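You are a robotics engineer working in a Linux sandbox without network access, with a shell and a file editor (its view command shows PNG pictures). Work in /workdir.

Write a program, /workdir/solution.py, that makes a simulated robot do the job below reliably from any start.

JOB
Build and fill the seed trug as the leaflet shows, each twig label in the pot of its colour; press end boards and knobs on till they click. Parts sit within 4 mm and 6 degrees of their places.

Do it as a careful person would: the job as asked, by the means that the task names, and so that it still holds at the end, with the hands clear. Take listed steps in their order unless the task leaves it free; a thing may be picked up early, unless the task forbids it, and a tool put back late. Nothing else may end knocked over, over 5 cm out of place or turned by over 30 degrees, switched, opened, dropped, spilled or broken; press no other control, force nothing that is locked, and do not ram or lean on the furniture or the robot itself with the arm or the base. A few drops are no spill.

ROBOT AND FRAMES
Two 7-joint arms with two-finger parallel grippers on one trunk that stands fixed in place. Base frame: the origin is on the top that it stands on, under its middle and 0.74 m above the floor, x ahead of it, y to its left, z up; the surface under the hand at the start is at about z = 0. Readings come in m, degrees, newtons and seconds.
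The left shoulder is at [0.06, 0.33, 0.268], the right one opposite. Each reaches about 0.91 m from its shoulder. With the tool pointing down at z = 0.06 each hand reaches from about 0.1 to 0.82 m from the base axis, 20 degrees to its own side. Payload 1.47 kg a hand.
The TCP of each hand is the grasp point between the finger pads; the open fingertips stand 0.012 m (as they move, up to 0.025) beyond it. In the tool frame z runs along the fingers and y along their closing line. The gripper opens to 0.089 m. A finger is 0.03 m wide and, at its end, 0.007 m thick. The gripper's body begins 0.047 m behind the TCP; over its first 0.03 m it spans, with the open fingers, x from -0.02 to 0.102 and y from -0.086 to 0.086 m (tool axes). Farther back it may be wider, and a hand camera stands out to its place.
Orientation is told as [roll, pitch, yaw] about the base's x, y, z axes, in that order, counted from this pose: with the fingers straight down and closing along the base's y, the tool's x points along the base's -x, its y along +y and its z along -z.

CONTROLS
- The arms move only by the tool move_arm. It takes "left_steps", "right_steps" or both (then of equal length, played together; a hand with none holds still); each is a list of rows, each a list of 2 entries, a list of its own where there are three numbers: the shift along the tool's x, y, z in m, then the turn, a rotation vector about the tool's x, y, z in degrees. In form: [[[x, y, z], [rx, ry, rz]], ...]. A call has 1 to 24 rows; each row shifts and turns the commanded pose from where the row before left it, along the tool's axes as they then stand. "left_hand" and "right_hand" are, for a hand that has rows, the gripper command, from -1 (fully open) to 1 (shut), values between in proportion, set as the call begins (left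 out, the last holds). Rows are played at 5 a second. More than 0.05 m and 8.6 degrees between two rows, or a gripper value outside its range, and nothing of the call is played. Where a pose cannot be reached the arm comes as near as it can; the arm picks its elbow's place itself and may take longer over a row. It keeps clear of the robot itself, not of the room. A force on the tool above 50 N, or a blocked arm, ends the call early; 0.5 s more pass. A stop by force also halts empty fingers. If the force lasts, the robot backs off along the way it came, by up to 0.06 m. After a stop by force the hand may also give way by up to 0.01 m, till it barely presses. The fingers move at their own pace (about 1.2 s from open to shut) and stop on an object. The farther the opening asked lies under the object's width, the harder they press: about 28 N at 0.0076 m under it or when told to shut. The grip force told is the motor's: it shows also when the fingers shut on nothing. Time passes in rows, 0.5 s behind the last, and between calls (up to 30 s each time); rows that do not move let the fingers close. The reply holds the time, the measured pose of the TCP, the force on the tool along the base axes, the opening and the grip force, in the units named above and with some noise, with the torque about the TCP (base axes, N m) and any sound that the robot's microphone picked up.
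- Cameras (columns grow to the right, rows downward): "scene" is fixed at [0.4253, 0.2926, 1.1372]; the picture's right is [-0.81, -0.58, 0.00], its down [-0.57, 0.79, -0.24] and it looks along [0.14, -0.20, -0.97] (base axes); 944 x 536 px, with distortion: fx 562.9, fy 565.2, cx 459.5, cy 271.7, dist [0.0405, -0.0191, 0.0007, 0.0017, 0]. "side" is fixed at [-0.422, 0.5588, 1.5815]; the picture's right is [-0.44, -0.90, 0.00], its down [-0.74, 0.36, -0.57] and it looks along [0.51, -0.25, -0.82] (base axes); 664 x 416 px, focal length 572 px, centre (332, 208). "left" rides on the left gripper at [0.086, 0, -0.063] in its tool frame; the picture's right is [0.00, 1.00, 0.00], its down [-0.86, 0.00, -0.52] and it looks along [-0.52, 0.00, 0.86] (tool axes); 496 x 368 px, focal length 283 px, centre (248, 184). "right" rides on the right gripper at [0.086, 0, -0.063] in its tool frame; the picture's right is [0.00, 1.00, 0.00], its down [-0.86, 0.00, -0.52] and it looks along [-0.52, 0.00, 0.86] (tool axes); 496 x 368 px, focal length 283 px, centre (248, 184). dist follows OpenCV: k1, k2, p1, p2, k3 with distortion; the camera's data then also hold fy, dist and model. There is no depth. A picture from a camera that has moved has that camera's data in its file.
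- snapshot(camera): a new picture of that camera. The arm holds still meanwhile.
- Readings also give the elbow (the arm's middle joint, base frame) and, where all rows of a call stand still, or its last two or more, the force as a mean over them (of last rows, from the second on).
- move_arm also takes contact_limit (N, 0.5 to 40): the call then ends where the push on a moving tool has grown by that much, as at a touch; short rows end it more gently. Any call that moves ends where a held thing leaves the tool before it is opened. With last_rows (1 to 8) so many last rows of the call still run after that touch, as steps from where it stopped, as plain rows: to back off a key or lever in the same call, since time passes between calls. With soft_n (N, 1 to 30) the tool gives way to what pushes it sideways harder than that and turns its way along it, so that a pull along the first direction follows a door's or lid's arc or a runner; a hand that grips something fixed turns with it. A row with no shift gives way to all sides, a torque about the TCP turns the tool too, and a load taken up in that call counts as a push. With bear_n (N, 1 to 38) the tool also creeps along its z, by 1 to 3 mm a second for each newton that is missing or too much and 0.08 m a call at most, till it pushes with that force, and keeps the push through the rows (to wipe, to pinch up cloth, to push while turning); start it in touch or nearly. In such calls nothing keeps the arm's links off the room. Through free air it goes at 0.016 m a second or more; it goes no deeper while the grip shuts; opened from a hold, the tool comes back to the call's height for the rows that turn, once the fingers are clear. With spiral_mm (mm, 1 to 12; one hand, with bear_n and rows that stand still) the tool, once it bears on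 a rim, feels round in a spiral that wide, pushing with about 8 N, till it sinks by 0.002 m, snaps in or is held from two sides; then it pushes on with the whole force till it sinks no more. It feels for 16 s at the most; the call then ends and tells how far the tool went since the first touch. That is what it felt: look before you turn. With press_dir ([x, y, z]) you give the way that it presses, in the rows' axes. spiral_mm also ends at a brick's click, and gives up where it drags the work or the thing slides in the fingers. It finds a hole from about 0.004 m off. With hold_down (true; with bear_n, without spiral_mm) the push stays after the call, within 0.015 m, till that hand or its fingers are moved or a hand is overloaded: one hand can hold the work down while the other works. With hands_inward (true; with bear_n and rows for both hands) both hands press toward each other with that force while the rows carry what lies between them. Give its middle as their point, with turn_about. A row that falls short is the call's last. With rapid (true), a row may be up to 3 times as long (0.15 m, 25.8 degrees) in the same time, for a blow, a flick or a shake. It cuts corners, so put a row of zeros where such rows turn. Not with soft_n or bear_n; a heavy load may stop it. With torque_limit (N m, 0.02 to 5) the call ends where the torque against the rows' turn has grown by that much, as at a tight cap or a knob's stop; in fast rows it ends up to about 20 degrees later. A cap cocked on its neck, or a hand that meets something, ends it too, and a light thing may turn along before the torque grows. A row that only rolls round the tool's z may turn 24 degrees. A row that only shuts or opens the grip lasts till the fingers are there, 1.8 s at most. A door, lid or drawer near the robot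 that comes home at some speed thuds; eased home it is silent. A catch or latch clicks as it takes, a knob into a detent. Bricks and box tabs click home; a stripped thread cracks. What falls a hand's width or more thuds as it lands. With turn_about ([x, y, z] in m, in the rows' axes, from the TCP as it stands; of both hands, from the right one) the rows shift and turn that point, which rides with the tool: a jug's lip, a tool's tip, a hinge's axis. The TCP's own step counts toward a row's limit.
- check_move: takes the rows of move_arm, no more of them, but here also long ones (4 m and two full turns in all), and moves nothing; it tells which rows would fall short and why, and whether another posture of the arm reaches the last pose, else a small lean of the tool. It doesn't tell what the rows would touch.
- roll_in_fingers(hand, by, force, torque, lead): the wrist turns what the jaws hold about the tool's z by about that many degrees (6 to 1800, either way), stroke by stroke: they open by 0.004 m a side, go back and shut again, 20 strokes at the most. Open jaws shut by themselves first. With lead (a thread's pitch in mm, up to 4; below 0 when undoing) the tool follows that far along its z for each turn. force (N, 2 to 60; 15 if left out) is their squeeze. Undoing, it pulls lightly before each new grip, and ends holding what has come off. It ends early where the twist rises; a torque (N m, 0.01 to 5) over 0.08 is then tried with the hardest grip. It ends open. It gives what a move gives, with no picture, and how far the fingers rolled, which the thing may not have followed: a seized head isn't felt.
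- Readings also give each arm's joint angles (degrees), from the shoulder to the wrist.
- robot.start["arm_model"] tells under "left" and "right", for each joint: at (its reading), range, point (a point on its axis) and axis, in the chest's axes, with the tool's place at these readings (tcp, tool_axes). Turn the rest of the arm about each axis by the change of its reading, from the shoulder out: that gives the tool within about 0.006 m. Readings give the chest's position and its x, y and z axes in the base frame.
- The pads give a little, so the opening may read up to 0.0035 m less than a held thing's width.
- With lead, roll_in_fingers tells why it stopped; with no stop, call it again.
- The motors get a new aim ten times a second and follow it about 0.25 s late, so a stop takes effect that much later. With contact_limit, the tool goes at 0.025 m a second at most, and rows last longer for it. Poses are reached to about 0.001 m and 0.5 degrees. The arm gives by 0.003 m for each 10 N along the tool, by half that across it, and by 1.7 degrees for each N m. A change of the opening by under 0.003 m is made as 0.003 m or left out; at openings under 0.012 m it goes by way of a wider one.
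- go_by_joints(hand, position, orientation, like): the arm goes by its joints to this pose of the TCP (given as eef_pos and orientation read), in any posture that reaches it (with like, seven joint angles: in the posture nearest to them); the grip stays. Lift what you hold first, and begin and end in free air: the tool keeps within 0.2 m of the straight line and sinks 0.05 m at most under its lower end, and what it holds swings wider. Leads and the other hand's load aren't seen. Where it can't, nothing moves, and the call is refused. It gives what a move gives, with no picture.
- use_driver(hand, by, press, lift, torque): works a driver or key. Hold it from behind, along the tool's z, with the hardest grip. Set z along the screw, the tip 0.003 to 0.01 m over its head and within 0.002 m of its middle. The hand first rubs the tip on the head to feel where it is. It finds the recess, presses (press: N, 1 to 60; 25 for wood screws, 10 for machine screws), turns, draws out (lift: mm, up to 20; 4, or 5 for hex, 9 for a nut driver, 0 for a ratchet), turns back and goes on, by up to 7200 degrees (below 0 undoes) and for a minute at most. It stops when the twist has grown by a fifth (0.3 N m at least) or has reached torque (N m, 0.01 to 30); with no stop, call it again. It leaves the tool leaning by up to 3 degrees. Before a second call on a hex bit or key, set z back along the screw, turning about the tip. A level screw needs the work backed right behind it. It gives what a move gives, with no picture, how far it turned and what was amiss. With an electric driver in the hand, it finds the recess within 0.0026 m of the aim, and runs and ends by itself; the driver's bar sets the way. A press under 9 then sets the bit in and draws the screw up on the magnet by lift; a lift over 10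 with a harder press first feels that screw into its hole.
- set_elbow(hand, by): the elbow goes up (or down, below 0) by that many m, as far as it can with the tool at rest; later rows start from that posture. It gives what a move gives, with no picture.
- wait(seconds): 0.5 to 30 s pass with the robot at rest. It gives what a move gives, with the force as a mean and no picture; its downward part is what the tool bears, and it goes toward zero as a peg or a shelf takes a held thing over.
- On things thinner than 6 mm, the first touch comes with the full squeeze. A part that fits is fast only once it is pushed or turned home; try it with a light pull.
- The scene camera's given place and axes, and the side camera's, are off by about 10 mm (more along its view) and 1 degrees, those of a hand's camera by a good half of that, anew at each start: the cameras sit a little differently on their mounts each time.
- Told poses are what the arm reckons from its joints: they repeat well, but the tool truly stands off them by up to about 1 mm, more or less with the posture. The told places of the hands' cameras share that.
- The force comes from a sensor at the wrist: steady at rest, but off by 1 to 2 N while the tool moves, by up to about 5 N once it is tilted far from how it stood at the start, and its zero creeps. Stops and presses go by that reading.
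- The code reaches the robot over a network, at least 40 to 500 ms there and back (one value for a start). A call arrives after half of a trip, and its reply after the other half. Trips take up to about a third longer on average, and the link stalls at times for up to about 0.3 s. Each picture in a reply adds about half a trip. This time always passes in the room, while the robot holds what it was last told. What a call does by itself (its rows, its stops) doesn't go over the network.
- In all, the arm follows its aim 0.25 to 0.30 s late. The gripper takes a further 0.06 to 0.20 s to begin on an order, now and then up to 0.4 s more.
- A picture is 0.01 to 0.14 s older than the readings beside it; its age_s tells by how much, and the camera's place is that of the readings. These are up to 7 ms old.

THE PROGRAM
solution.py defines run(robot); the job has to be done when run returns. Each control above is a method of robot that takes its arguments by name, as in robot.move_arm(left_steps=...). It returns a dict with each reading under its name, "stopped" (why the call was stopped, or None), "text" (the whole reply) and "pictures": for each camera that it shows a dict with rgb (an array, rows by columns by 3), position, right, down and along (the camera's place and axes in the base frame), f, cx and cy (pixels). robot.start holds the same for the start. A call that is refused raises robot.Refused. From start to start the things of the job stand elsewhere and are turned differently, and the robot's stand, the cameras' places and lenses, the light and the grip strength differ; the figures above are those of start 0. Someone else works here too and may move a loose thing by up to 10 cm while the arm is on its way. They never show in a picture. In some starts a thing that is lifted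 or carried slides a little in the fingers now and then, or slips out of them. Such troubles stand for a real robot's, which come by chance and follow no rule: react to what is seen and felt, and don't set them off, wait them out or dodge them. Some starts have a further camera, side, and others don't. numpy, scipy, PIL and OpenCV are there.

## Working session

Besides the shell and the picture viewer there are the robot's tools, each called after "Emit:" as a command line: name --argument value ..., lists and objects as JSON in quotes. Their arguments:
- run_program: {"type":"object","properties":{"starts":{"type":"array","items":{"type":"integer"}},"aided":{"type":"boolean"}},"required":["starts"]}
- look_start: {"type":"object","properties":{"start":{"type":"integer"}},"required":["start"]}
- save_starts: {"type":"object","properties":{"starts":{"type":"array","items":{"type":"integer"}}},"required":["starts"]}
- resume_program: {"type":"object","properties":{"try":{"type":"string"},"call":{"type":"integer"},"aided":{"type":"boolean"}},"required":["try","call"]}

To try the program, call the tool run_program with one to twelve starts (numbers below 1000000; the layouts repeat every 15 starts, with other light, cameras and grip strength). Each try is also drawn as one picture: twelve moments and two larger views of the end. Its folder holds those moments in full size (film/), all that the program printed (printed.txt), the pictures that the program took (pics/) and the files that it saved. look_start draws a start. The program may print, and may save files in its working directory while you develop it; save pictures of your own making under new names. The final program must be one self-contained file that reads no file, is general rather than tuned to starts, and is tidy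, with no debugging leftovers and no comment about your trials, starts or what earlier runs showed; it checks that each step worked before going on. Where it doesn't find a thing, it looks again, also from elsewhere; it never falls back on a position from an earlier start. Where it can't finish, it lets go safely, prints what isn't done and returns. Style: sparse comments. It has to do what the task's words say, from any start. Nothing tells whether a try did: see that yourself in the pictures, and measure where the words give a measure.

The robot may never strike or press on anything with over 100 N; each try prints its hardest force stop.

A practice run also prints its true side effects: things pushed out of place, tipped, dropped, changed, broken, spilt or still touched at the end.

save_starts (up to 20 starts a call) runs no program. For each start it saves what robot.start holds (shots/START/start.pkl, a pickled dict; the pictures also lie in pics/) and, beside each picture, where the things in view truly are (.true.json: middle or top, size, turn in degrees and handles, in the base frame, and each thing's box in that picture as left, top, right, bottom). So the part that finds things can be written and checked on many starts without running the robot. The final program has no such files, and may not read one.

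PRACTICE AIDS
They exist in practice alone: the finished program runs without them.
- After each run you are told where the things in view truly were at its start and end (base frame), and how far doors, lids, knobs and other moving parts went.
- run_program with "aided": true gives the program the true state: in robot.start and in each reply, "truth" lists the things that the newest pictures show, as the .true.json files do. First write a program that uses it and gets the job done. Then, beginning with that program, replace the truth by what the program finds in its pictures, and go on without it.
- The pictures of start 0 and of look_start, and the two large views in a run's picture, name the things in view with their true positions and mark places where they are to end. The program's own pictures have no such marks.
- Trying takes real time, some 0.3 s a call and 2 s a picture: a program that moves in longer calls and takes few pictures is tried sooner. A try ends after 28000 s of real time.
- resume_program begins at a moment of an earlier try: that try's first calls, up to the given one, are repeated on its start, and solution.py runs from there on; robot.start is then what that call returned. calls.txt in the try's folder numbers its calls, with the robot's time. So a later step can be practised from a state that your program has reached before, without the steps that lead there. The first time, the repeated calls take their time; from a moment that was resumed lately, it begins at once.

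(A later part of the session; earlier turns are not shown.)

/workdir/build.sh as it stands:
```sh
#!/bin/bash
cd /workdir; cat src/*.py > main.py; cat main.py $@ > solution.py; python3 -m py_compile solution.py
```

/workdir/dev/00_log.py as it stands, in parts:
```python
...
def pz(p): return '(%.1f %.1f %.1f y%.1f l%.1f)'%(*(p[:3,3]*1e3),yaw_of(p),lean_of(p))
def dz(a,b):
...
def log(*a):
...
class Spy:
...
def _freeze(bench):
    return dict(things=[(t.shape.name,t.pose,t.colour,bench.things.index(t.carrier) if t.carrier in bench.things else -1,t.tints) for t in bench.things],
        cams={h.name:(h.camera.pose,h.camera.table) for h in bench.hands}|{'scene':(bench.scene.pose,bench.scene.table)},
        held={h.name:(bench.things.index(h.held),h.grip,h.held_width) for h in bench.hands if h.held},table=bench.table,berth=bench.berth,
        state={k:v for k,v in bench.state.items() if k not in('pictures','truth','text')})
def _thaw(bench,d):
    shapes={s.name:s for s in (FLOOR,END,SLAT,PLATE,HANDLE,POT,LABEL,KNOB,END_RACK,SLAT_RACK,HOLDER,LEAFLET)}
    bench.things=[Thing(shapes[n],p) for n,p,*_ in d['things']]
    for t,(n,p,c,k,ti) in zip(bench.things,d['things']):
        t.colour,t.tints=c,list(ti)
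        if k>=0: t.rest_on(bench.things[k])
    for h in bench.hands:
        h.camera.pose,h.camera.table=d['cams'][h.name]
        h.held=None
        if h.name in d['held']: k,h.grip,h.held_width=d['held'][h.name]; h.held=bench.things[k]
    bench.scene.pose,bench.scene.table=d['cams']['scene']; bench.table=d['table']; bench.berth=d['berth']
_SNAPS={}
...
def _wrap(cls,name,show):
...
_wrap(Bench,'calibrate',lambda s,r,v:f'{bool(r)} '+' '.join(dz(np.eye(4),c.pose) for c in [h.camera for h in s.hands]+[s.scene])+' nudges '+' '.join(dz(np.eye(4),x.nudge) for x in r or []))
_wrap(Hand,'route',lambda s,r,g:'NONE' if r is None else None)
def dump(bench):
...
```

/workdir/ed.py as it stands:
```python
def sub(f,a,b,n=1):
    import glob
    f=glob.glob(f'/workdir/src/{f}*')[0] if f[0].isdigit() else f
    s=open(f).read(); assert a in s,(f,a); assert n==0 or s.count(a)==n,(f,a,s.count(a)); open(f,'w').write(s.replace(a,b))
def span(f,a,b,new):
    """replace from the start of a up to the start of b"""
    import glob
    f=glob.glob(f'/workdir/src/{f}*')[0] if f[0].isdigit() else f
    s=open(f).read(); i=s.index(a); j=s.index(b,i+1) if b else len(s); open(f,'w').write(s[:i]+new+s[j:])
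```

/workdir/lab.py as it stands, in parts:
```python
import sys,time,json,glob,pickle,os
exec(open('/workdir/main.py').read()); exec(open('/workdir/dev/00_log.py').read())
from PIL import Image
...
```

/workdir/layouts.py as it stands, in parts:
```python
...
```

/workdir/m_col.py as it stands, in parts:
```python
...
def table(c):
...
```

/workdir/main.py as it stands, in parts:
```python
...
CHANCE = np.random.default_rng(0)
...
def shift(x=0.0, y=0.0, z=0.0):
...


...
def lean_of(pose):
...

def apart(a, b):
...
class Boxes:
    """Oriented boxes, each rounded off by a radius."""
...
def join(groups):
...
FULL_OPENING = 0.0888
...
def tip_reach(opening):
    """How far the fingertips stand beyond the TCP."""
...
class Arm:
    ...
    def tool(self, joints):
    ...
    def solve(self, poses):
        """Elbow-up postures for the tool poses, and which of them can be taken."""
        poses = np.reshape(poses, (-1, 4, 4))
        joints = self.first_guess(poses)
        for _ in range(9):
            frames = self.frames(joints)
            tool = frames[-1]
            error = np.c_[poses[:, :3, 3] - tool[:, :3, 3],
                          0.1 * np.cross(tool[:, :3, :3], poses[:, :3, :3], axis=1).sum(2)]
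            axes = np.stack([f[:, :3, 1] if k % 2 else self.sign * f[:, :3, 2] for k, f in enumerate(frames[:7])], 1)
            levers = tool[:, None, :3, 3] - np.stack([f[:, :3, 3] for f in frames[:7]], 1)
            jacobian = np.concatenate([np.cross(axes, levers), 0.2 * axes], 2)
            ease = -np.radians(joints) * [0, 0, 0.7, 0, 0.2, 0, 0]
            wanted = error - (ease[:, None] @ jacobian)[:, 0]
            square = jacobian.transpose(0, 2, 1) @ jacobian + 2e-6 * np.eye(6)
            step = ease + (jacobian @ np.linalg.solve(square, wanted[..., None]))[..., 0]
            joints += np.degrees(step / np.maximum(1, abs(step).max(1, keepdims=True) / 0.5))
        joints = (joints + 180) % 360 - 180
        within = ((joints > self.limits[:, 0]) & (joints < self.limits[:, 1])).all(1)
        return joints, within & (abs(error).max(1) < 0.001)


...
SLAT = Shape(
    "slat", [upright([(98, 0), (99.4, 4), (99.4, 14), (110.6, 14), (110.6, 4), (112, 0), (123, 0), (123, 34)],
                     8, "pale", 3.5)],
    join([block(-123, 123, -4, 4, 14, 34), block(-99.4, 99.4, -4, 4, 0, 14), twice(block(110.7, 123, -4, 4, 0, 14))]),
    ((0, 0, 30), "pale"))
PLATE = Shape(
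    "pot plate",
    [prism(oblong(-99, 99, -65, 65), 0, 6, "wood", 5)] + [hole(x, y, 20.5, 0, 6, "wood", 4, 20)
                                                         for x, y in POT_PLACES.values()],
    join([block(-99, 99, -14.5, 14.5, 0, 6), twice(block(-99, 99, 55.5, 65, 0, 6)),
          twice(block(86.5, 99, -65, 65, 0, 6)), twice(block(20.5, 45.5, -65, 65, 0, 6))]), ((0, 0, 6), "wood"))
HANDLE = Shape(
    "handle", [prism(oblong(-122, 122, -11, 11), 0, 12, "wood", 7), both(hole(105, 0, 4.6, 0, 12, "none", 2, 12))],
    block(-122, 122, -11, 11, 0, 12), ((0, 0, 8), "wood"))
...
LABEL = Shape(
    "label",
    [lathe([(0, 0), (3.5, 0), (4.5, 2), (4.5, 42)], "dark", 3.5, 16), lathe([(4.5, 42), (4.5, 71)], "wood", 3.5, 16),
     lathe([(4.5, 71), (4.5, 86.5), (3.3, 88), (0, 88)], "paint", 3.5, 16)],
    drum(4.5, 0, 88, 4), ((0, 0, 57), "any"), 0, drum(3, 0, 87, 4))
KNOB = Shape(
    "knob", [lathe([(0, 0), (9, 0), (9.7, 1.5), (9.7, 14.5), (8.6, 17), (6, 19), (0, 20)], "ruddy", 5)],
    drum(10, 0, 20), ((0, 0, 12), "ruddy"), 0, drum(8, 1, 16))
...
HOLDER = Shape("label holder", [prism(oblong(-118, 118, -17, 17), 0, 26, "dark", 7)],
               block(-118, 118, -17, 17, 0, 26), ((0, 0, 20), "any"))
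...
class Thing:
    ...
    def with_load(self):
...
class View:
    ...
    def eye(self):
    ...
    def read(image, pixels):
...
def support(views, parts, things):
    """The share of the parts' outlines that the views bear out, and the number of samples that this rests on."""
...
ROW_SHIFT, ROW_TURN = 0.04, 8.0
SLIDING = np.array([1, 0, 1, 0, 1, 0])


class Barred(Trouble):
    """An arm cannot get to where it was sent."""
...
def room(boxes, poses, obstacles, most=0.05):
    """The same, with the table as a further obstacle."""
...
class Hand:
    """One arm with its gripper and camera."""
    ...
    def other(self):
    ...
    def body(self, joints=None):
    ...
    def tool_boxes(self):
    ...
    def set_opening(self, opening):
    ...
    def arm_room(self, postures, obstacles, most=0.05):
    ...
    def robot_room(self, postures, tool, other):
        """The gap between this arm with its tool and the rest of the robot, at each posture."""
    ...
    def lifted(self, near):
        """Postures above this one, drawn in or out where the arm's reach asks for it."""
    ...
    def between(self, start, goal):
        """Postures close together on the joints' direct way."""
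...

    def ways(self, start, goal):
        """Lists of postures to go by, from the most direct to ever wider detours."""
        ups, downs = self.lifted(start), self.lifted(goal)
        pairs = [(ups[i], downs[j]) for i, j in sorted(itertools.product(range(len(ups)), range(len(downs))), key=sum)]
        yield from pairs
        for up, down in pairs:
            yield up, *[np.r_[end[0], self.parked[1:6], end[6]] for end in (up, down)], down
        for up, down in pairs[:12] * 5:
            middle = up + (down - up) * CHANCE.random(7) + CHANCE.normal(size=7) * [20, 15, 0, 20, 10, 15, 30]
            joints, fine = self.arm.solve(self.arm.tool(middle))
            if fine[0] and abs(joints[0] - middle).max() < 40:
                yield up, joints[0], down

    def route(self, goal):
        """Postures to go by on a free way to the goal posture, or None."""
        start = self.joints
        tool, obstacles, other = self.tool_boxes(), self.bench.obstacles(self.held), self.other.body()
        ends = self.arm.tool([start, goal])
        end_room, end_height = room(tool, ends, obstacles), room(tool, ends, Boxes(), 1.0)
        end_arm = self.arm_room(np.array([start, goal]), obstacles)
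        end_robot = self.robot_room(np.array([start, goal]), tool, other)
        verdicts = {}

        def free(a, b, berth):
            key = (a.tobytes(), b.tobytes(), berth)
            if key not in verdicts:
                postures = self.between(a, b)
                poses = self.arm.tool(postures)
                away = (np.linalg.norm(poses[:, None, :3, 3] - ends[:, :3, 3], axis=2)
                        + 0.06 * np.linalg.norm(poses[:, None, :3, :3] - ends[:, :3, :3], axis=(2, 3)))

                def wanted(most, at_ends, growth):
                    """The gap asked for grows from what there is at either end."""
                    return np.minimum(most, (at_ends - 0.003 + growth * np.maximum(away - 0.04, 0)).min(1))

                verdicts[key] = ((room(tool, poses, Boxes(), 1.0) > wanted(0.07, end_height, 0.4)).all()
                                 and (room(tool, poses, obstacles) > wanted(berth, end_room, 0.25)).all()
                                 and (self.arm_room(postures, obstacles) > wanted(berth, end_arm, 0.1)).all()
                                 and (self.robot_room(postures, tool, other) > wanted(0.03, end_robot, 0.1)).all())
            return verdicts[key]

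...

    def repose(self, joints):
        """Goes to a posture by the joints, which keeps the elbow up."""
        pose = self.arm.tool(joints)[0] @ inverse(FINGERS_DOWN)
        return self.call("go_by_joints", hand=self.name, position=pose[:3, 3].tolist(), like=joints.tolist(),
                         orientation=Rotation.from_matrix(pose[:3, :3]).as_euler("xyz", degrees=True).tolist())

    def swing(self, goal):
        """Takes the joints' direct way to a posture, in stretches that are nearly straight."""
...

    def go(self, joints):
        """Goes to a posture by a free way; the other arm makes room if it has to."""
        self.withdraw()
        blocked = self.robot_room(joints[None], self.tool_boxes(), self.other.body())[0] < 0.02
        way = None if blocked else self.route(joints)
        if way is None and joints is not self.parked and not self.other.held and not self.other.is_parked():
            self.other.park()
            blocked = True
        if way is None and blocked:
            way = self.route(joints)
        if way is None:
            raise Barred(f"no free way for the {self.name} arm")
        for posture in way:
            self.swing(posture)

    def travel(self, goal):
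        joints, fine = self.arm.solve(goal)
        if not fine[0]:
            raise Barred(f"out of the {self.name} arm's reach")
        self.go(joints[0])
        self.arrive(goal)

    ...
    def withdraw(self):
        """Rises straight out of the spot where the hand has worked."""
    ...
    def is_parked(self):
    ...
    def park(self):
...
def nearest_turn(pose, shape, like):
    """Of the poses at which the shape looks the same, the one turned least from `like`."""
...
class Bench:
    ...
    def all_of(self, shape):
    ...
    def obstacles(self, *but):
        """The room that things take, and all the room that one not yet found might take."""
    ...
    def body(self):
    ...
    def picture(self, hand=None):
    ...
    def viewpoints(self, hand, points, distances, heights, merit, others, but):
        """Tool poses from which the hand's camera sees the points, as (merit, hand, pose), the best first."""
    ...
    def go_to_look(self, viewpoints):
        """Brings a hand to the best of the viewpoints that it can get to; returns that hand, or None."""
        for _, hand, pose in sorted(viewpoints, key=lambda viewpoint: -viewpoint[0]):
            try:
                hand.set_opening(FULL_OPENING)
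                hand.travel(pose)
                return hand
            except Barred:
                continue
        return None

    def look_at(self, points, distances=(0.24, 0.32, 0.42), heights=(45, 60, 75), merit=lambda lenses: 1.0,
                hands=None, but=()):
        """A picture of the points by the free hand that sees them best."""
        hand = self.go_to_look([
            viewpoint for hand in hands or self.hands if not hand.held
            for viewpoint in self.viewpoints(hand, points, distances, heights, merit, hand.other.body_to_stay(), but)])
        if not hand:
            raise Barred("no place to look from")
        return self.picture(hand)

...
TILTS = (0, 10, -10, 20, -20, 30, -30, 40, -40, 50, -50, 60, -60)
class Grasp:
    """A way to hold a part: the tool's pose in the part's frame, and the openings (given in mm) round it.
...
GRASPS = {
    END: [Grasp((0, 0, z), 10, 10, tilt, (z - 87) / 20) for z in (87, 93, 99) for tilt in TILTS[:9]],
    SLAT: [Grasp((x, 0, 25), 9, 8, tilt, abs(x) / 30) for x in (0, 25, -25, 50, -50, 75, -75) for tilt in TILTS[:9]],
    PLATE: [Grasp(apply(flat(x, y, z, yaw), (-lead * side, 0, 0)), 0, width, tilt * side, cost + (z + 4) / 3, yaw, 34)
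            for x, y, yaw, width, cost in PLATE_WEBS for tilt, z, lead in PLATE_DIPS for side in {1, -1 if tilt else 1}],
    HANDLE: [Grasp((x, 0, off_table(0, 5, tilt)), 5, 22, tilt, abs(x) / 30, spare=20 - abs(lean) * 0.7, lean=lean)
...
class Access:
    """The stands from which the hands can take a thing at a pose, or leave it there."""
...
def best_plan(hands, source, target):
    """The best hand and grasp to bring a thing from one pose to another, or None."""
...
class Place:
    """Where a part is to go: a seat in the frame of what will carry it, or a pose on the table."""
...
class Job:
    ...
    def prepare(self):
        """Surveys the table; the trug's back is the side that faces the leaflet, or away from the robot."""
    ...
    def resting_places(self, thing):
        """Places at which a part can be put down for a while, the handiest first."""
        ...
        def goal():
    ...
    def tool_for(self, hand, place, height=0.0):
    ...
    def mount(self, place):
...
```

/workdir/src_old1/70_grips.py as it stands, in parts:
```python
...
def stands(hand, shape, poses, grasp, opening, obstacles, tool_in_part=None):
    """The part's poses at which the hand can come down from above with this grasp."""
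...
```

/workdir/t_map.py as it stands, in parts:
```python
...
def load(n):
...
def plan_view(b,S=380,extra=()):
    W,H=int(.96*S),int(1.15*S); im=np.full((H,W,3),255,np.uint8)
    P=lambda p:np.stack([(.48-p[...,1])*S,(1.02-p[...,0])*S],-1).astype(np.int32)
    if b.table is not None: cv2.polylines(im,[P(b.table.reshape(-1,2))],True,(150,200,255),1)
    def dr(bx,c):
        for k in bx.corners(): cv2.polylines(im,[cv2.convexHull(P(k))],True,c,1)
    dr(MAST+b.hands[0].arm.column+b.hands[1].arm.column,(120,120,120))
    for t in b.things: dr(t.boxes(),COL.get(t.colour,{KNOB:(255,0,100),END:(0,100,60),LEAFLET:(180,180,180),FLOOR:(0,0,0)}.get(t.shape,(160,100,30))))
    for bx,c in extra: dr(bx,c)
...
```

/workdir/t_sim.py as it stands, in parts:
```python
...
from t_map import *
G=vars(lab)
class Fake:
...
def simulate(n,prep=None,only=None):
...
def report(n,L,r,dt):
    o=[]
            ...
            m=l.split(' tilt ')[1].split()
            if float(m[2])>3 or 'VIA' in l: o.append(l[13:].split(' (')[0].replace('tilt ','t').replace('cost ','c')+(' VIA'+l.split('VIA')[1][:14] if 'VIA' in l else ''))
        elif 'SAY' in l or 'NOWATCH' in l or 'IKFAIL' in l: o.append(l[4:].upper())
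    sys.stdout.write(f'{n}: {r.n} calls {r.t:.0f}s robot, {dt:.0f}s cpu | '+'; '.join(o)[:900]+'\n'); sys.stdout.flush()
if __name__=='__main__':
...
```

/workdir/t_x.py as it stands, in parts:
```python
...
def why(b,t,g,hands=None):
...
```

```bash
cd /workdir && python3 - <<'E'
s=open('dev/00_log.py').read()
s=s.replace(",table=bench.table,",",").replace(" bench.table=d['table'];","")
s+='''_sh=Job.sight_held
def _sh2(s,hand,eyes=None,carrier=None):
    f=carrier.pose if carrier else None;v=_sh(s,hand,eyes,carrier);T=s.bench.things
    log('HELD',hand.held,'slide',dz(np.eye(4),hand.grip@hand.grasp.pose),'sup',[np.round(support([x],[hand.held],T),2).tolist() for x in v],*(['carrier',dz(f,carrier.pose),[np.round(support([x],carrier.with_load(),T),2).tolist() for x in v]] if carrier else []));return v
Job.sight_held=_sh2
_wrap(Job,'plan_for',lambda s,r,t,p:f'{r[0].thing} {r[0].hand.name} tilt {180-lean_of(r[0].grasp.pose):.0f} cost {r[0].cost:.1f} {pz(r[0].thing.pose)} '+('' if r[1] is p else 'VIA '+pz(r[1].pose)))
_wrap(Job,'post_watcher',lambda s,r,*a:len(r)<2 and 'NOWATCH')
_wrap(Job,'insert',lambda s,r,h,p,e:'LEFT '+dz(s.tool_for(h,p),h.pose))
_wrap(Bench,'spot',lambda s,r,t,*a:f'{t} '+' '.join('%.2f %s'%(x[0],pz(x[1])) for x in r[:3]))
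_wrap(Bench,'bears_out',lambda s,r,t,v:f'{t} {r} {pz(t.pose)}')
_fits=Place.fits
def _fits2(s,t):
    r=_fits(s,t)
    if apart(s.pose,t.pose)<.03: log('FITS',t,r,dz(nearest_turn(s.pose,t.shape,t.pose),t.pose))
    return r
Place.fits=_fits2
_print=print
def _say(*a):
    log('SAY',*a); _print(Spy.calls,*a)
'''
open('dev/00_log.py','w').write(s)
s=open('t_map.py').read(); s=s.replace("    if b.table is not None: cv2.polylines(im,[P(b.table.reshape(-1,2))],True,(150,200,255),1)\n",""); open('t_map.py','w').write(s)
s=open('t_sim.py').read(); s=s.replace("G=vars(lab)","G=vars(lab); _thaw=lab._thaw"); open('t_sim.py','w').write(s)
E
cat > dev/exp.py <<'E'
print=_say
def run(robot):
    j=Job(Spy(robot));b=j.bench
    try:
        j.prepare(); _pickle.dump(_freeze(b),open('world.pkl','wb'))
        for st in j.steps:
            if st.shape in (HANDLE,KNOB) and not all(x.thing for x in j.steps[:2]): continue
            if st.shape is LABEL and not any(x.thing and x.colour==st.colour for x in j.steps): continue
            try: j.mount(st)
            except Trouble as e:
                print(e)
                if any(h.held for h in b.hands): break
                b.lost.clear(); b.missing=lambda:[]
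        for h in b.hands: h.park()
        b.picture()
    except Exception: print(_tb.format_exc()[-700:])
    dump(b)
E
cat > sims.sh <<'E'
#!/bin/bash
cd /workdir; export OMP_NUM_THREADS=1; printf '%s\n' ${@:2} | xargs -P2 -n1 python3 $1 2>&1 | sort -n
E
chmod +x sims.sh; ./build.sh; ./sims.sh t_sim.py $(seq 0 14)
```

```text
0: 378 calls 651s robot, 57s cpu | red pot left t20 c3.9; SAY BLUE LABEL: NO FREE WAY FOR THE LEFT ARM; knob left t10 c3.7; SAY KNOB: NO FREE WAY FOR THE LEFT ARM; knob left t10 c3.8
1: 364 calls 620s robot, 48s cpu | red pot left t30 c4.7; green pot left t0 c3.1; knob left t10 c3.5
2: 378 calls 655s robot, 79s cpu | blue pot right t10 c3.3; green pot left t50 c3.3 VIA (560.0 230.0 ; SAY GREEN POT: NO FREE WAY FOR THE LEFT ARM; SAY GREEN POT: THE GREEN POT CANNOT BE PUT IN AS IT IS HELD; knob left t50 c7.6; SAY KNOB: NO FREE WAY FOR THE LEFT ARM; knob left t50 c10.6; SAY KNOB: NO FREE WAY FOR THE LEFT ARM; knob left t50 c13.6; SAY KNOB: NO FREE WAY FOR THE LEFT ARM; knob left t50 c16.6; SAY KNOB: NO FREE WAY FOR THE LEFT ARM; knob left t50 c19.6; SAY KNOB: NO FREE WAY FOR THE LEFT ARM; knob left t50 c22.6; SAY KNOB: NO FREE WAY FOR THE LEFT ARM; knob left t50 c25.6; SAY KNOB: NO FREE WAY FOR THE LEFT ARM; knob left t50 c28.6; SAY KNOB: NO FREE WAY FOR THE LEFT ARM; knob left t50 c31.6; SAY KNOB: NO FREE WAY FOR THE LEFT ARM; knob left t50 c34.6; SAY KNOB: NO FREE WAY FOR THE LEFT ARM; knob left t50 c37.6; SAY KNOB: NO FREE WAY FOR THE LEFT ARM; knob left t50 c40.6; SAY KNOB: NO FREE WAY FOR THE LEFT 
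3: 384 calls 676s robot, 57s cpu | red pot left t30 c4.6; blue pot left t20 c3.6; purple pot right t10 c3.2; handle right t20 c3.4
4: 379 calls 650s robot, 44s cpu | red pot right t20 c4.1; blue pot right t10 c3.5; green pot left t0 c3.3
5: 377 calls 667s robot, 53s cpu | red pot left t20 c4.3; purple pot right t20 c3.7; green pot left t30 c5.3
6: 376 calls 661s robot, 46s cpu | red pot left t20 c4.1; purple pot right t10 c3.3; green pot left t10 c3.6
7: 394 calls 697s robot, 49s cpu | slat left t0 c3.9 VIA (204.6 -101.4; red pot left t30 c4.2; blue pot right t20 c6.8; purple pot right t20 c3.7
8: 395 calls 696s robot, 61s cpu | pot plate right t40 c7.0; red pot left t30 c4.4; knob left t10 c3.4
9: 67 calls 121s robot, 33s cpu | SAY SLAT: NO WAY TO TAKE THE SLAT; SAY SLAT: NO WAY TO TAKE THE SLAT; SAY SLAT: NO WAY TO TAKE THE SLAT; SAY SLAT: NO WAY TO TAKE THE SLAT; SAY SLAT: NO WAY TO TAKE THE SLAT; SAY SLAT: NO WAY TO TAKE THE SLAT; SAY SLAT: NO WAY TO TAKE THE SLAT; SAY SLAT: NO WAY TO TAKE THE SLAT; SAY SLAT: NO WAY TO TAKE THE SLAT; SAY SLAT: NO WAY TO TAKE THE SLAT; SAY SLAT: NO WAY TO TAKE THE SLAT; SAY SLAT: NO WAY TO TAKE THE SLAT; SAY SLAT: NO WAY TO TAKE THE SLAT; SAY SLAT: NO WAY TO TAKE THE SLAT; SAY SLAT: NO WAY TO TAKE THE SLAT; SAY SLAT: NO WAY TO TAKE THE SLAT; SAY END GAVE UP ON THE SLAT
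10: 63 calls 109s robot, 51s cpu | SAY SLAT: NO FREE WAY FOR THE RIGHT ARM; SAY SLAT: NO FREE WAY FOR THE RIGHT ARM; slat left t0 c4.5; SAY SLAT: NO FREE WAY FOR THE RIGHT ARM; slat left t0 c4.8; SAY SLAT: NO FREE WAY FOR THE RIGHT ARM; slat left t30 c5.2; SAY SLAT: NO FREE WAY FOR THE RIGHT ARM; slat left t40 c5.4; SAY SLAT: NO FREE WAY FOR THE RIGHT ARM; slat left t30 c5.5; SAY SLAT: NO FREE WAY FOR THE RIGHT ARM; slat left t20 c5.7; SAY SLAT: NO FREE WAY FOR THE RIGHT ARM; slat left t30 c5.7; SAY SLAT: NO FREE WAY FOR THE RIGHT ARM; slat left t10 c5.9; SAY SLAT: NO FREE WAY FOR THE RIGHT ARM; slat left t0 c7.5; SAY SLAT: NO FREE WAY FOR THE RIGHT ARM; slat left t0 c7.8; SAY SLAT: NO FREE WAY FOR THE RIGHT ARM; slat left t30 c8.2; SAY SLAT: NO FREE WAY FOR THE RIGHT ARM; slat left t40 c8.4; SAY SLAT: NO FREE WAY FOR THE RIGHT ARM; slat left t30 c8.5; SAY SLAT: NO FREE WAY FOR THE RIGHT ARM; slat left t20 c8.7; SAY SLAT:
11: 376 calls 652s robot, 62s cpu | red pot left t20 c4.1; SAY RED POT: NO FREE WAY FOR THE LEFT ARM; SAY RED POT: NO FREE WAY FOR THE LEFT ARM; SAY RED POT: NO FREE WAY FOR THE LEFT ARM; SAY RED POT: NO FREE WAY FOR THE LEFT ARM; SAY RED POT: NO FREE WAY FOR THE LEFT ARM; SAY RED POT: NO FREE WAY FOR THE LEFT ARM; SAY RED POT: NO FREE WAY FOR THE LEFT ARM; SAY RED POT: NO FREE WAY FOR THE LEFT ARM; SAY RED POT: NO FREE WAY FOR THE LEFT ARM; SAY RED POT: NO FREE WAY FOR THE LEFT ARM; SAY RED POT: NO FREE WAY FOR THE LEFT ARM; purple pot right t0 c3.1; knob left t20 c6.4; SAY END NO FREE WAY FOR THE LEFT ARM
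12: 368 calls 634s robot, 46s cpu | red pot left t20 c3.6; blue pot right t10 c3.4; handle right t10 c11.5
13: 86 calls 157s robot, 43s cpu | SAY POT PLATE: NO WAY TO TAKE THE POT PLATE; SAY POT PLATE: NO WAY TO TAKE THE POT PLATE; SAY POT PLATE: NO WAY TO TAKE THE POT PLATE; SAY POT PLATE: NO WAY TO TAKE THE POT PLATE; SAY POT PLATE: NO WAY TO TAKE THE POT PLATE; SAY POT PLATE: NO WAY TO TAKE THE POT PLATE; SAY POT PLATE: NO WAY TO TAKE THE POT PLATE; SAY POT PLATE: NO WAY TO TAKE THE POT PLATE; SAY POT PLATE: NO WAY TO TAKE THE POT PLATE; SAY POT PLATE: NO WAY TO TAKE THE POT PLATE; SAY POT PLATE: NO WAY TO TAKE THE POT PLATE; SAY POT PLATE: NO WAY TO TAKE THE POT PLATE; SAY POT PLATE: NO WAY TO TAKE THE POT PLATE; SAY POT PLATE: NO WAY TO TAKE THE POT PLATE; SAY POT PLATE: NO WAY TO TAKE THE POT PLATE; SAY POT PLATE: NO WAY TO TAKE THE POT PLATE; SAY END GAVE UP ON THE POT PLATE
14: 383 calls 689s robot, 53s cpu | purple pot right t0 c3.1; SAY PURPLE POT: NO FREE WAY FOR THE RIGHT ARM; white pot right t50 c5.1; green pot left t20 c3.9
```

```bash
cd /workdir && cat > t_rt.py <<'E'
from t_sim import *
import collections
class Stop(Exception): pass
def diag(s,goal):
    start=s.joints; tool,ob,other=s.tool_boxes(),s.bench.obstacles(s.held),s.other.body(); ends=s.arm.tool([start,goal])
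    q=np.array([start,goal]); w=sys.stdout.write
    w(f'{s.name} held {s.held} other parked {s.other.is_parked()} from {start.round()} {pz(ends[0])} to {goal.round()} {pz(ends[1])}\n')
    w(f' ends room {(1e3*room(tool,ends,ob)).round()} arm {(1e3*s.arm_room(q,ob)).round()} robot {(1e3*s.robot_room(q,tool,other)).round()}\n')
    for nm,e in (('up',start),('down',goal)):
        for u in s.lifted(e)[1:]:
            P=s.between(e,u); T=s.arm.tool(P)
            w(f'  {nm} {pz(T[-1])} room {(1e3*room(tool,T,ob)).round()[:9]} arm {(1e3*s.arm_room(P,ob)).min().round()} rob {(1e3*s.robot_room(P,tool,other)).round()[:9]}\n')
_go=Hand.go
def go(s,j):
    try: _go(s,j)
    except Barred:
        if 'travel' in ''.join(lab._tb.format_stack()) and 'go_to_look' in ''.join(lab._tb.format_stack()): raise
        diag(s,j); raise Stop
Hand.go=go
try: simulate(int(sys.argv[1]))
except Stop: pass
E
for p in "0 10" "2 11" "14"; do for n in $p; do (OMP_NUM_THREADS=1 python3 t_rt.py $n > v/r$n.txt 2>&1 &) ; done; sleep 45; done; sleep 5; for n in 0 10 2 11 14; do echo == $n; sed -E 's/\.( +|\])/\1/g; s/  +/ /g' v/r$n.txt | cut -c1-230; done
```

```text
== 0
== 10
== 2
== 11
== 14
```

```bash
cd /workdir && cat > t_rt_sed.py <<'E'
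s=open('t_rt.py').read()
s=s.replace("if 'travel' in ''.join(lab._tb.format_stack()) and 'go_to_look' in ''.join(lab._tb.format_stack()): raise","if any(f.name=='go_to_look' for f in lab._tb.extract_stack()): raise")
open('t_rt.py','w').write(s)
E
python3 t_rt_sed.py; rm t_rt_sed.py; printf '%s\n' 0 10 2 11 14 | OMP_NUM_THREADS=1 xargs -P2 -I{} sh -c 'python3 t_rt.py {} > v/r{}.txt 2>&1'; for n in 0 10 2 11 14; do echo == $n; sed -E 's/\.( +|\])/ \1/g; s/  +/ /g' v/r$n.txt | cut -c1-230; done
```

```text
== 0
left held None other parked False from [ 85 27 -7 124 -80 80 151 ] (374.6 -50.8 134.0 y15.0 l99.9) to [-75 -25 0 111 0 94 0 ] (146.9 654.5 410.1 y75.0 l180.0)
 ends room [27 50 ] arm [50 50 ] robot [60 60 ]
 up (374.6 -50.8 174.0 y15.0 l99.9) room [27 29 30 32 34 ] arm 50.0 rob [60 60 60 60 60 ]
 up (374.6 -50.8 224.0 y15.0 l99.9) room [27 30 32 36 45 50 50 ] arm 50.0 rob [60 60 60 60 60 60 60 ]
 up (374.6 -50.8 294.0 y15.0 l99.9) room [27 30 33 38 48 50 50 50 50 ] arm 50.0 rob [60 60 60 60 60 60 60 60 59 ]
 up (374.6 -50.8 374.0 y15.0 l99.9) room [27 30 34 42 50 50 50 50 50 ] arm 50.0 rob [60 60 60 60 60 60 60 60 53 ]
 up (374.6 -50.8 474.0 y15.0 l99.9) room [27 30 34 43 50 50 50 50 50 ] arm 50.0 rob [60 60 60 60 60 60 60 60 58 ]
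 down (146.9 654.5 450.1 y75.0 l180.0) room [50 50 50 50 50 ] arm 50.0 rob [60 60 60 60 60 ]
 down (146.9 654.5 500.1 y75.0 l180.0) room [50 50 50 50 50 50 50 ] arm 50.0 rob [60 60 60 60 60 60 60 ]
 down (146.9 654.5 570.1 y75.0 l180.0) room [50 50 50 50 50 50 50 50 50 ] arm 50.0 rob [60 60 60 60 60 60 60 60 60 ]
 down (115.8 538.6 650.1 y75.0 l180.0) room [50 50 50 50 50 50 50 50 50 ] arm 50.0 rob [60 60 60 60 60 60 60 60 60 ]
== 10
right held None other parked False from [ 78 30 1 130 73 -60 -21 ] (386.0 85.9 168.7 y15.0 l112.9) to [-75 -25 0 111 0 94 0 ] (146.9 -654.7 410.1 y-75.0 l180.0)
 ends room [50 50 ] arm [47 50 ] robot [60 60 ]
 up (386.0 85.9 208.8 y15.0 l112.9) room [50 50 50 50 50 ] arm 47.0 rob [60 60 60 60 59 ]
 up (386.0 85.9 258.7 y15.0 l112.9) room [50 50 50 50 50 50 50 ] arm 47.0 rob [60 60 60 56 53 50 41 ]
 up (416.8 125.3 328.7 y15.0 l112.9) room [50 50 50 50 50 50 50 46 42 ] arm 29.0 rob [60 60 60 57 57 56 54 51 47 ]
 up (312.0 -8.5 508.7 y15.0 l112.9) room [50 50 50 50 50 50 50 50 50 ] arm 47.0 rob [60 60 60 60 54 48 44 39 35 ]
 down (146.9 -654.7 450.1 y-75.0 l180.0) room [50 50 50 50 50 ] arm 50.0 rob [60 60 60 60 60 ]
 down (146.9 -654.7 500.1 y-75.0 l180.0) room [50 50 50 50 50 50 50 ] arm 50.0 rob [60 60 60 60 60 60 60 ]
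 down (146.9 -654.7 570.1 y-75.0 l180.0) room [50 50 50 50 50 50 50 50 50 ] arm 50.0 rob [60 60 60 60 60 60 60 60 60 ]
 down (115.8 -538.8 650.1 y-75.0 l180.0) room [50 50 50 50 50 50 50 50 50 ] arm 50.0 rob [60 60 60 60 60 60 60 60 60 ]
== 2
left held green pot other parked True from [14 67 -2 54 -2 9 5 ] (898.3 134.1 124.0 y-11.2 l130.0) to [105 51 -77 144 21 3 55 ] (548.9 223.1 124.0 y32.0 l130.0)
 ends room [50 50 ] arm [50 50 ] robot [60 25 ]
 up (898.3 134.1 164.0 y-11.2 l130.0) room [50 50 50 50 50 ] arm 50.0 rob [60 60 60 60 60 ]
 up (898.3 134.1 214.0 y-11.2 l130.0) room [50 50 50 50 50 50 50 ] arm 50.0 rob [60 60 60 60 60 60 60 ]
 up (898.3 134.1 284.0 y-11.2 l130.0) room [50 50 50 50 50 50 50 50 50 ] arm 50.0 rob [60 60 60 60 60 60 60 60 60 ]
 up (869.1 140.9 364.0 y-11.2 l130.0) room [50 50 50 50 50 50 50 50 50 ] arm 50.0 rob [60 60 60 60 60 60 60 60 60 ]
 up (830.1 150.0 464.0 y-11.2 l130.0) room [50 50 50 50 50 50 50 50 50 ] arm 50.0 rob [60 60 60 60 60 60 60 60 60 ]
 down (548.9 223.1 164.0 y32.0 l130.0) room [ 50 34 19 4 -9 -21 -32 -42 -52 ] arm 50.0 rob [25 32 38 45 51 58 60 60 60 ]
 down (548.9 223.1 214.0 y32.0 l130.0) room [ 50 35 20 7 -6 -17 -28 -38 -47 ] arm 50.0 rob [25 32 38 44 51 57 60 60 60 ]
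 down (548.9 223.1 284.0 y32.0 l130.0) room [ 50 36 22 9 -2 -13 -23 -32 -41 ] arm 50.0 rob [25 31 38 44 50 56 60 60 60 ]
 down (548.9 223.1 364.0 y32.0 l130.0) room [ 50 37 25 14 3 -7 -16 -24 -32 ] arm 50.0 rob [25 31 37 42 48 54 60 60 60 ]
 down (548.9 223.1 464.0 y32.0 l130.0) room [ 50 39 28 18 9 0 -7 -15 -21 ] arm 50.0 rob [25 30 35 41 46 51 56 60 60 ]
== 11
left held red pot other parked True from [ 90 10 -2 129 -17 23 -144 ] (89.3 -204.5 129.3 y113.6 l160.0) to [ 53 24 -3 92 -20 68 -75 ] (481.4 -66.1 197.9 y-133.9 l160.1)
 ends room [50 16 ] arm [50 50 ] robot [23 60 ]
 up (89.3 -204.5 169.3 y113.6 l160.0) room [50 50 50 50 50 ] arm 50.0 rob [23 23 22 21 19 ]
 up (89.3 -204.5 219.3 y113.6 l160.0) room [50 50 50 50 50 50 50 ] arm 50.0 rob [23 23 20 14 11 6 2 ]
 up (89.3 -204.5 289.3 y113.6 l160.0) room [50 50 50 50 50 50 50 50 50 ] arm 50.0 rob [23 23 16 9 4 -2 -7 -8 -2 ]
 up (89.3 -204.5 369.3 y113.6 l160.0) room [50 50 50 50 50 50 50 50 50 ] arm 50.0 rob [ 23 22 13 4 -2 -9 -10 -10 -14 ]
 up (89.3 -204.5 469.3 y113.6 l160.0) room [50 50 50 50 50 50 50 50 50 ] arm 50.0 rob [ 23 20 9 -2 -12 -12 -15 -24 -32 ]
 down (481.4 -66.1 237.9 y-133.9 l160.1) room [16 19 21 27 29 ] arm 50.0 rob [60 60 60 60 60 ]
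 down (481.4 -66.1 287.9 y-133.9 l160.1) room [16 19 29 33 42 50 50 ] arm 50.0 rob [60 60 60 60 60 60 60 ]
 down (481.4 -66.1 357.9 y-133.9 l160.1) room [16 20 32 39 50 50 50 50 50 ] arm 50.0 rob [60 60 60 60 60 60 60 60 60 ]
 down (459.5 -45.6 437.9 y-133.9 l160.1) room [16 20 32 40 50 50 50 50 50 ] arm 50.0 rob [60 60 60 60 60 60 60 60 60 ]
 down (393.9 16.0 537.9 y-133.9 l160.1) room [16 20 29 38 50 50 50 50 50 ] arm 50.0 rob [60 60 60 60 60 60 60 60 60 ]
== 14
right held purple pot other parked True from [ 80 17 -0 113 -0 51 64 ] (155.0 186.2 130.0 y15.9 l180.0) to [ 56 44 -0 63 -0 73 124 ] (429.8 224.6 169.0 y-67.7 l180.0)
 ends room [50 12 ] arm [50 50 ] robot [26 60 ]
 up (155.0 186.2 170.0 y15.9 l180.0) room [50 50 50 50 50 ] arm 50.0 rob [26 26 26 22 16 ]
 up (155.0 186.2 220.0 y15.9 l180.0) room [50 50 50 50 50 50 50 ] arm 50.0 rob [26 25 21 12 7 2 3 ]
 up (155.0 186.2 290.0 y15.9 l180.0) room [50 50 50 50 50 50 50 50 50 ] arm 50.0 rob [26 24 18 8 1 -3 -3 1 9 ]
 up (155.0 186.2 370.0 y15.9 l180.0) room [50 50 50 50 50 50 50 50 50 ] arm 50.0 rob [ 26 22 14 2 -7 -10 -10 -3 8 ]
 up (155.0 186.2 470.0 y15.9 l180.0) room [50 50 50 50 50 50 50 50 50 ] arm 50.0 rob [ 26 18 8 -8 -16 -20 -20 -10 -7 ]
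 down (429.8 224.6 209.0 y-67.7 l180.0) room [12 12 13 15 17 ] arm 50.0 rob [60 60 60 60 60 ]
 down (429.8 224.6 259.0 y-67.7 l180.0) room [12 12 14 15 25 30 41 ] arm 50.0 rob [60 60 60 60 60 60 60 ]
 down (413.2 199.7 329.0 y-67.7 l180.0) room [12 13 17 20 32 41 50 50 50 ] arm 50.0 rob [60 60 60 60 60 60 60 60 60 ]
 down (363.2 124.8 409.0 y-67.7 l180.0) room [12 16 22 31 47 50 50 50 50 ] arm 50.0 rob [60 60 60 60 60 60 60 60 60 ]
 down (318.8 58.2 509.0 y-67.7 l180.0) room [12 15 21 30 46 50 50 50 50 ] arm 50.0 rob [60 60 60 60 60 60 60 60 60 ]
```

```bash
cd /workdir && python3 - <<'E'
from ed import *
span('50','    def ways(self, start, goal):','    def repose(','''    def ways(self, start, goal):
        """Lists of postures to go by, from the most direct to ever wider detours."""
        ups, downs = self.lifted(start), self.lifted(goal)
        pairs = [(ups[i], downs[j]) for i, j in sorted(itertools.product(range(len(ups)), range(len(downs))), key=sum)]
        yield from pairs
        for up, down in pairs:
            yield up, *[np.r_[end[0], self.parked[1:6], end[6]] for end in (up, down)], down

    def explore(self, start, goal, clear):
        """Grows a tree of random moves from either end till the two meet; returns the way, or None."""
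        def grow(tree, toward):
            path = min(tree, key=lambda path: np.linalg.norm((path[-1] - toward) * LEVERS))
            postures = self.between(path[-1], toward)
            count = np.logical_and.accumulate(clear(postures)).sum()
            if count == len(postures) or count > 3:
                tree.append(path + [toward if count == len(postures) else postures[count * 2 // 3]])
                return tree[-1]
            return path

        trees = [[start]], [[goal]]
        for turn_of in range(500):
            own, other = trees[turn_of % 2], trees[1 - turn_of % 2]
            toward = own[CHANCE.integers(len(own))][-1] + CHANCE.normal(size=7) * CHANCE.choice([3, 8, 20]) / LEVERS
            toward[2] *= 0.2
            joints, fine = self.arm.solve(self.arm.tool(toward))
            if fine[0] and abs(joints[0] - toward).max() < 60:
                path = grow(own, joints[0])
                back = grow(other, path[-1])
                if back[-1] is path[-1]:
                    return (path + back[-2::-1])[::-1 if turn_of % 2 else 1]
        return None

    def route(self, goal, thorough):
        """Postures to go by on a free way to the goal posture, or None."""
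        start = self.joints
        tool, obstacles, other = self.tool_boxes(), self.bench.obstacles(self.held), self.other.body()
        ends = self.arm.tool([start, goal])

        def gaps(postures):
            poses = self.arm.tool(postures)
            return np.array([room(tool, poses, Boxes(), 1.0), room(tool, poses, obstacles),
                             self.arm_room(postures, obstacles), self.robot_room(postures, tool, other)])

        at_ends, verdicts = gaps(np.array([start, goal])), {}

        def clear(postures, berth=self.bench.berth):
            """The gaps asked for grow from what there is at either end."""
            poses = self.arm.tool(postures)
            away = (np.linalg.norm(poses[:, None, :3, 3] - ends[:, :3, 3], axis=2)
                    + 0.06 * np.linalg.norm(poses[:, None, :3, :3] - ends[:, :3, :3], axis=(2, 3)))
            grown = at_ends[:, None] - 0.003 + np.multiply.outer([0.3, 0.15, 0.07, 0.07], (away - 0.04).clip(0))
            return (gaps(postures) > np.minimum(grown.min(2), [[0.07], [berth], [berth], [0.025]])).all(0)

        def free(a, b, berth=self.bench.berth):
            key = (a.tobytes(), b.tobytes(), berth)
            if key not in verdicts:
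                verdicts[key] = clear(self.between(a, b), berth).all()
            return verdicts[key]

        for berth, tries in ((0.045, 20), (self.bench.berth, None)):
            for way in itertools.islice(self.ways(start, goal), tries):
                legs = list(zip([start, *way], [*way, goal]))
                if all(free(*leg, berth) for leg in (legs[0], legs[-1], *legs[1:-1])):
                    return [*way, goal]
        path = self.explore(start, goal, clear) if thorough else None
        if not path:
            return None
        way = [0]
        while way[-1] < len(path) - 1:
            here = way[-1]
            way.append(next((k for k in range(len(path) - 1, here + 1, -1) if free(path[here], path[k])), here + 1))
        return [path[k] for k in way[1:]]

''')
span('50','    def go(self, joints):','    def travel(','''    def go(self, joints, make_room=True):
        """Goes to a posture by a free way; the other arm makes room if it has to."""
        self.withdraw()
        other = self.other
        movable = make_room and not other.held and not other.is_parked()
        blocked = movable and self.robot_room(joints[None], self.tool_boxes(), other.body())[0] < 0.02
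        way = None if blocked else self.route(joints, not movable)
        if way is None and movable:
            try:
                other.go(other.parked, False)
            except Barred:
                self.go(self.parked, False)
                other.go(other.parked, False)
            way = self.route(joints, True)
        if way is None:
            raise Barred(f"no free way for the {self.name} arm")
        for posture in way:
            self.swing(posture)

''')
sub('50','SLIDING = np.array([1, 0, 1, 0, 1, 0])\n','SLIDING = np.array([1, 0, 1, 0, 1, 0])\nLEVERS = np.array([1.0, 1.0, 0.7, 0.8, 0.4, 0.5, 0.25])\n')
sub('20','return joints, within & (abs(error).max(1) < 0.001)','return joints, within & (abs(error).max(1) < 0.001) & (abs(joints[:, 2]) < 45)')
sub('dev/00_log.py',"lambda s,r,g:'NONE' if r is None else None)","lambda s,r,g,t:t and r is None and 'NONE')\n_wrap(Hand,'explore',lambda s,r,*a:f'{r and len(r)}')")
s=open('t_sim.py').read()
s=s.replace("elif 'SAY' in l or","elif 'SAY' in l or 'explore' in l or").replace("o.append(l[4:].upper())","o.append(l[4:].upper())\n    o=[k if n==1 else f'{k} x{n}' for k,n in __import__('collections').Counter(o).items()]").replace("float(m[2])>3 ","float(m[2])>5 ").replace("[:900]","[:420]")
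open('t_sim.py','w').write(s)
E
./build.sh; cat > t_x2.py <<'E'
from t_x import *
for n in (9,7):
  b=load(n)
  for t in b.all_of(SLAT):
    print(n,pz(t.pose),pz(b.all_of(HOLDER)[0].pose))
    for x in (0,50,-50,75,-75):
        print('  ',x,why(b,t,Grasp((x,0,25),9,8,0)))
E
python3 t_x2.py;  ./sims.sh t_sim.py 0 2 10 11 14
```

```text
9 (191.5 -83.7 11.9 y0.0 l0.0) (210.1 20.2 0.0 y-0.0 l0.1)
   0 {'lOK': [0, 1], 'rik[62, -15, 0, 167, 0, 28, -118]': [0], 'rik[62, -15, 0, 167, 0, 28, 62]': [1]}
   50 {'lOK': [0, 1], 'rik[54, -10, 0, 162, 0, 28, -126]': [0], 'rik[72, -20, 0, 171, 0, 29, 72]': [1]}
   -50 {'lOK': [0, 1], 'rik[72, -20, 0, 171, 0, 29, -108]': [0], 'rik[54, -10, 0, 162, 0, 28, 54]': [1]}
   75 {'lOK': [0, 1], 'rik[50, -7, 0, 159, 0, 28, -130]': [0], 'rik[77, -22, 0, 172, 0, 29, 77]': [1]}
   -75 {'lOK': [0, 1], 'rik[77, -22, 0, 172, 0, 29, -103]': [0], 'rik[50, -7, 0, 159, 0, 28, 50]': [1]}
9 (191.5 -31.7 11.8 y0.0 l0.0) (210.1 20.2 0.0 y-0.0 l0.1)
   0 {}
   50 {}
   -50 {}
   75 {}
   -75 {}
7 (204.6 -49.4 12.0 y-180.0 l0.0) (249.7 6.6 0.0 y0.6 l0.1)
   0 {}
   50 {}
   -50 {}
   75 {'lOK': [0], 'rik[76, -13, 0, 165, 0, 28, 76]': [0]}
   -75 {'lrob3': [1], 'rik[76, -13, 0, 165, 0, 28, -104]': [1]}
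7 (204.6 -101.4 12.0 y-180.0 l0.0) (249.7 6.6 0.0 y0.6 l0.1)
   0 {'lOK': [0, 1], 'rik[58, -17, 0, 169, 0, 29, 58]': [0], 'rik[58, -17, 0, 169, 0, 29, -122]': [1]}
   50 {'lOK': [0, 1], 'rik[67, -23, 0, 173, 0, 30, 67]': [0], 'rik[50, -11, 0, 163, 0, 28, -130]': [1]}
   -50 {'lOK': [0, 1], 'rik[50, -11, 0, 163, 0, 28, 50]': [0], 'rik[67, -23, 0, 173, 0, 30, -113]': [1]}
   75 {'lOK': [0, 1], 'rik[73, -25, 0, 175, 0, 31, 73]': [0], 'rik[46, -8, 0, 160, 0, 28, -134]': [1]}
   -75 {'lOK': [0, 1], 'rik[46, -8, 0, 160, 0, 28, 46]': [0], 'rik[73, -25, 0, 175, 0, 31, -107]': [1]}
0: 385 calls 658s robot, 75s cpu | EXPLORE 15 CPU7.6; EXPLORE NONE CPU10.1; EXPLORE 14 CPU3.9; EXPLORE 3 CPU0.2
2: 404 calls 695s robot, 65s cpu | green pot left t50 c3.3 VIA (545.0 235.0 ; EXPLORE 11 CPU0.7; knob left t50 c7.6; EXPLORE 11 CPU0.5; EXPLORE 15 CPU5.6; EXPLORE 10 CPU3.4
10: 384 calls 673s robot, 93s cpu | EXPLORE 5 CPU0.2; EXPLORE 7 CPU0.2; EXPLORE 11 CPU3.1; EXPLORE 25 CPU4.7; EXPLORE 19 CPU1.9; EXPLORE 21 CPU7.1; EXPLORE 13 CPU2.3; handle right t10 c8.5; EXPLORE NONE CPU7.9; EXPLORE 18 CPU2.7; EXPLORE 18 CPU2.3
11: 377 calls 661s robot, 78s cpu | EXPLORE 4 CPU0.1; EXPLORE 12 CPU6.6; EXPLORE 18 CPU3.0; EXPLORE NONE CPU9.3; EXPLORE 19 CPU10.0; EXPLORE 11 CPU1.3; EXPLORE 6 CPU0.1; EXPLORE 12 CPU0.6; EXPLORE 12 CPU0.5; knob left t20 c6.4; EXPLORE 3 CPU0.0; EXPLORE 5 CPU0.2
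14: 382 calls 676s robot, 68s cpu | EXPLORE 12 CPU0.9; EXPLORE 5 CPU0.0; EXPLORE 4 CPU0.7; white pot right t50 c5.2; EXPLORE 13 CPU1.4; EXPLORE 15 CPU1.0; EXPLORE NONE CPU8.8; EXPLORE 5 CPU0.2; EXPLORE 15 CPU1.8; EXPLORE 9 CPU0.2
```

```bash
cd /workdir && python3 - <<'E'
from ed import *
span('70','    SLAT: [Grasp','    PLATE: [Grasp','''    SLAT: [Grasp((x, 0, 34 - pad), pad, 8, tilt, abs(x) / 30 + (9 - pad) / 2)
           for x in range(-96, 97, 12) for pad in (9, 5) for tilt in TILTS[:9] if not tilt or not x % 24],
''')
sub('50','def go(self, joints, make_room=True):','def go(self, joints, make_room=True, thorough=True):')
sub('50','self.route(joints, not movable)','self.route(joints, thorough and not movable)')
sub('50','way = self.route(joints, True)','way = self.route(joints, thorough)')
sub('50','def travel(self, goal):','def travel(self, goal, thorough=True):')
sub('50','self.go(joints[0])','self.go(joints[0], thorough=thorough)')
span('60','        for _, hand, pose in sorted(viewpoints','    def look_at(','''        viewpoints = sorted(viewpoints, key=lambda viewpoint: -viewpoint[0])
        for k, (_, hand, pose) in enumerate(viewpoints + viewpoints[:2]):
            with contextlib.suppress(Barred):
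                hand.withdraw()
                hand.set_opening(FULL_OPENING)
                hand.travel(pose, thorough=k >= len(viewpoints))
                return hand
        return None

''')
E
./build.sh; cat > t_x2.py <<'E'
from t_sim import *
from t_x import why
j,r,L,dt=simulate(13,only=lambda j:j.steps[:4]); b=j.bench; t=b.all_of(PLATE)[0]; pl=j.steps[4]
src=Access(b,t,t.pose,True); tg=Access(b,t,pl.pose,False)
d=lambda A:[(h.name[0],(g.pose@shift(z=tip_reach(g.width)))[:3,3].round(3).tolist(),round(180-lean_of(g.pose))) for g in GRASPS[PLATE] for h in b.hands if A.stands(h,g)]
w=lambda *a:sys.stdout.write(' '.join(map(str,a))+'\n')
w(d(src)); w(len(d(tg)),d(tg)[:8])
for k,stop in enumerate(j.resting_places(t)):
    if k<12: w(pz(stop.pose),bool(best_plan(b.hands,src,Access(b,t,stop.pose,False))),bool(best_plan(b.hands,Access(b,t,stop.pose,True),tg)))
w(k)
E
python3 t_x2.py
```

```text
[]
95 [('l', [0.0, 0.0, -0.004], 8), ('r', [0.0, 0.0, -0.004], 8), ('l', [0.0, 0.0, -0.002], 8), ('r', [0.0, 0.0, -0.002], 8), ('l', [0.0, 0.0, -0.004], 15), ('r', [0.0, 0.0, -0.004], 15), ('l', [0.0, 0.0, -0.002], 15), ('r', [0.0, 0.0, -0.002], 15)]
(630.0 295.0 0.0 y0.0 l0.0) False True
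(660.0 290.0 0.0 y0.0 l0.0) False True
(620.0 305.0 0.0 y0.0 l0.0) False True
(630.0 295.0 0.0 y180.0 l0.0) False True
(675.0 285.0 0.0 y180.0 l0.0) False True
(660.0 290.0 0.0 y180.0 l0.0) False True
(695.0 300.0 0.0 y180.0 l0.0) False True
(695.0 300.0 0.0 y0.0 l0.0) False True
(735.0 305.0 0.0 y0.0 l0.0) False False
(745.0 295.0 0.0 y180.0 l0.0) False False
(735.0 305.0 0.0 y180.0 l0.0) False False
(775.0 290.0 0.0 y180.0 l0.0) False False
58
```

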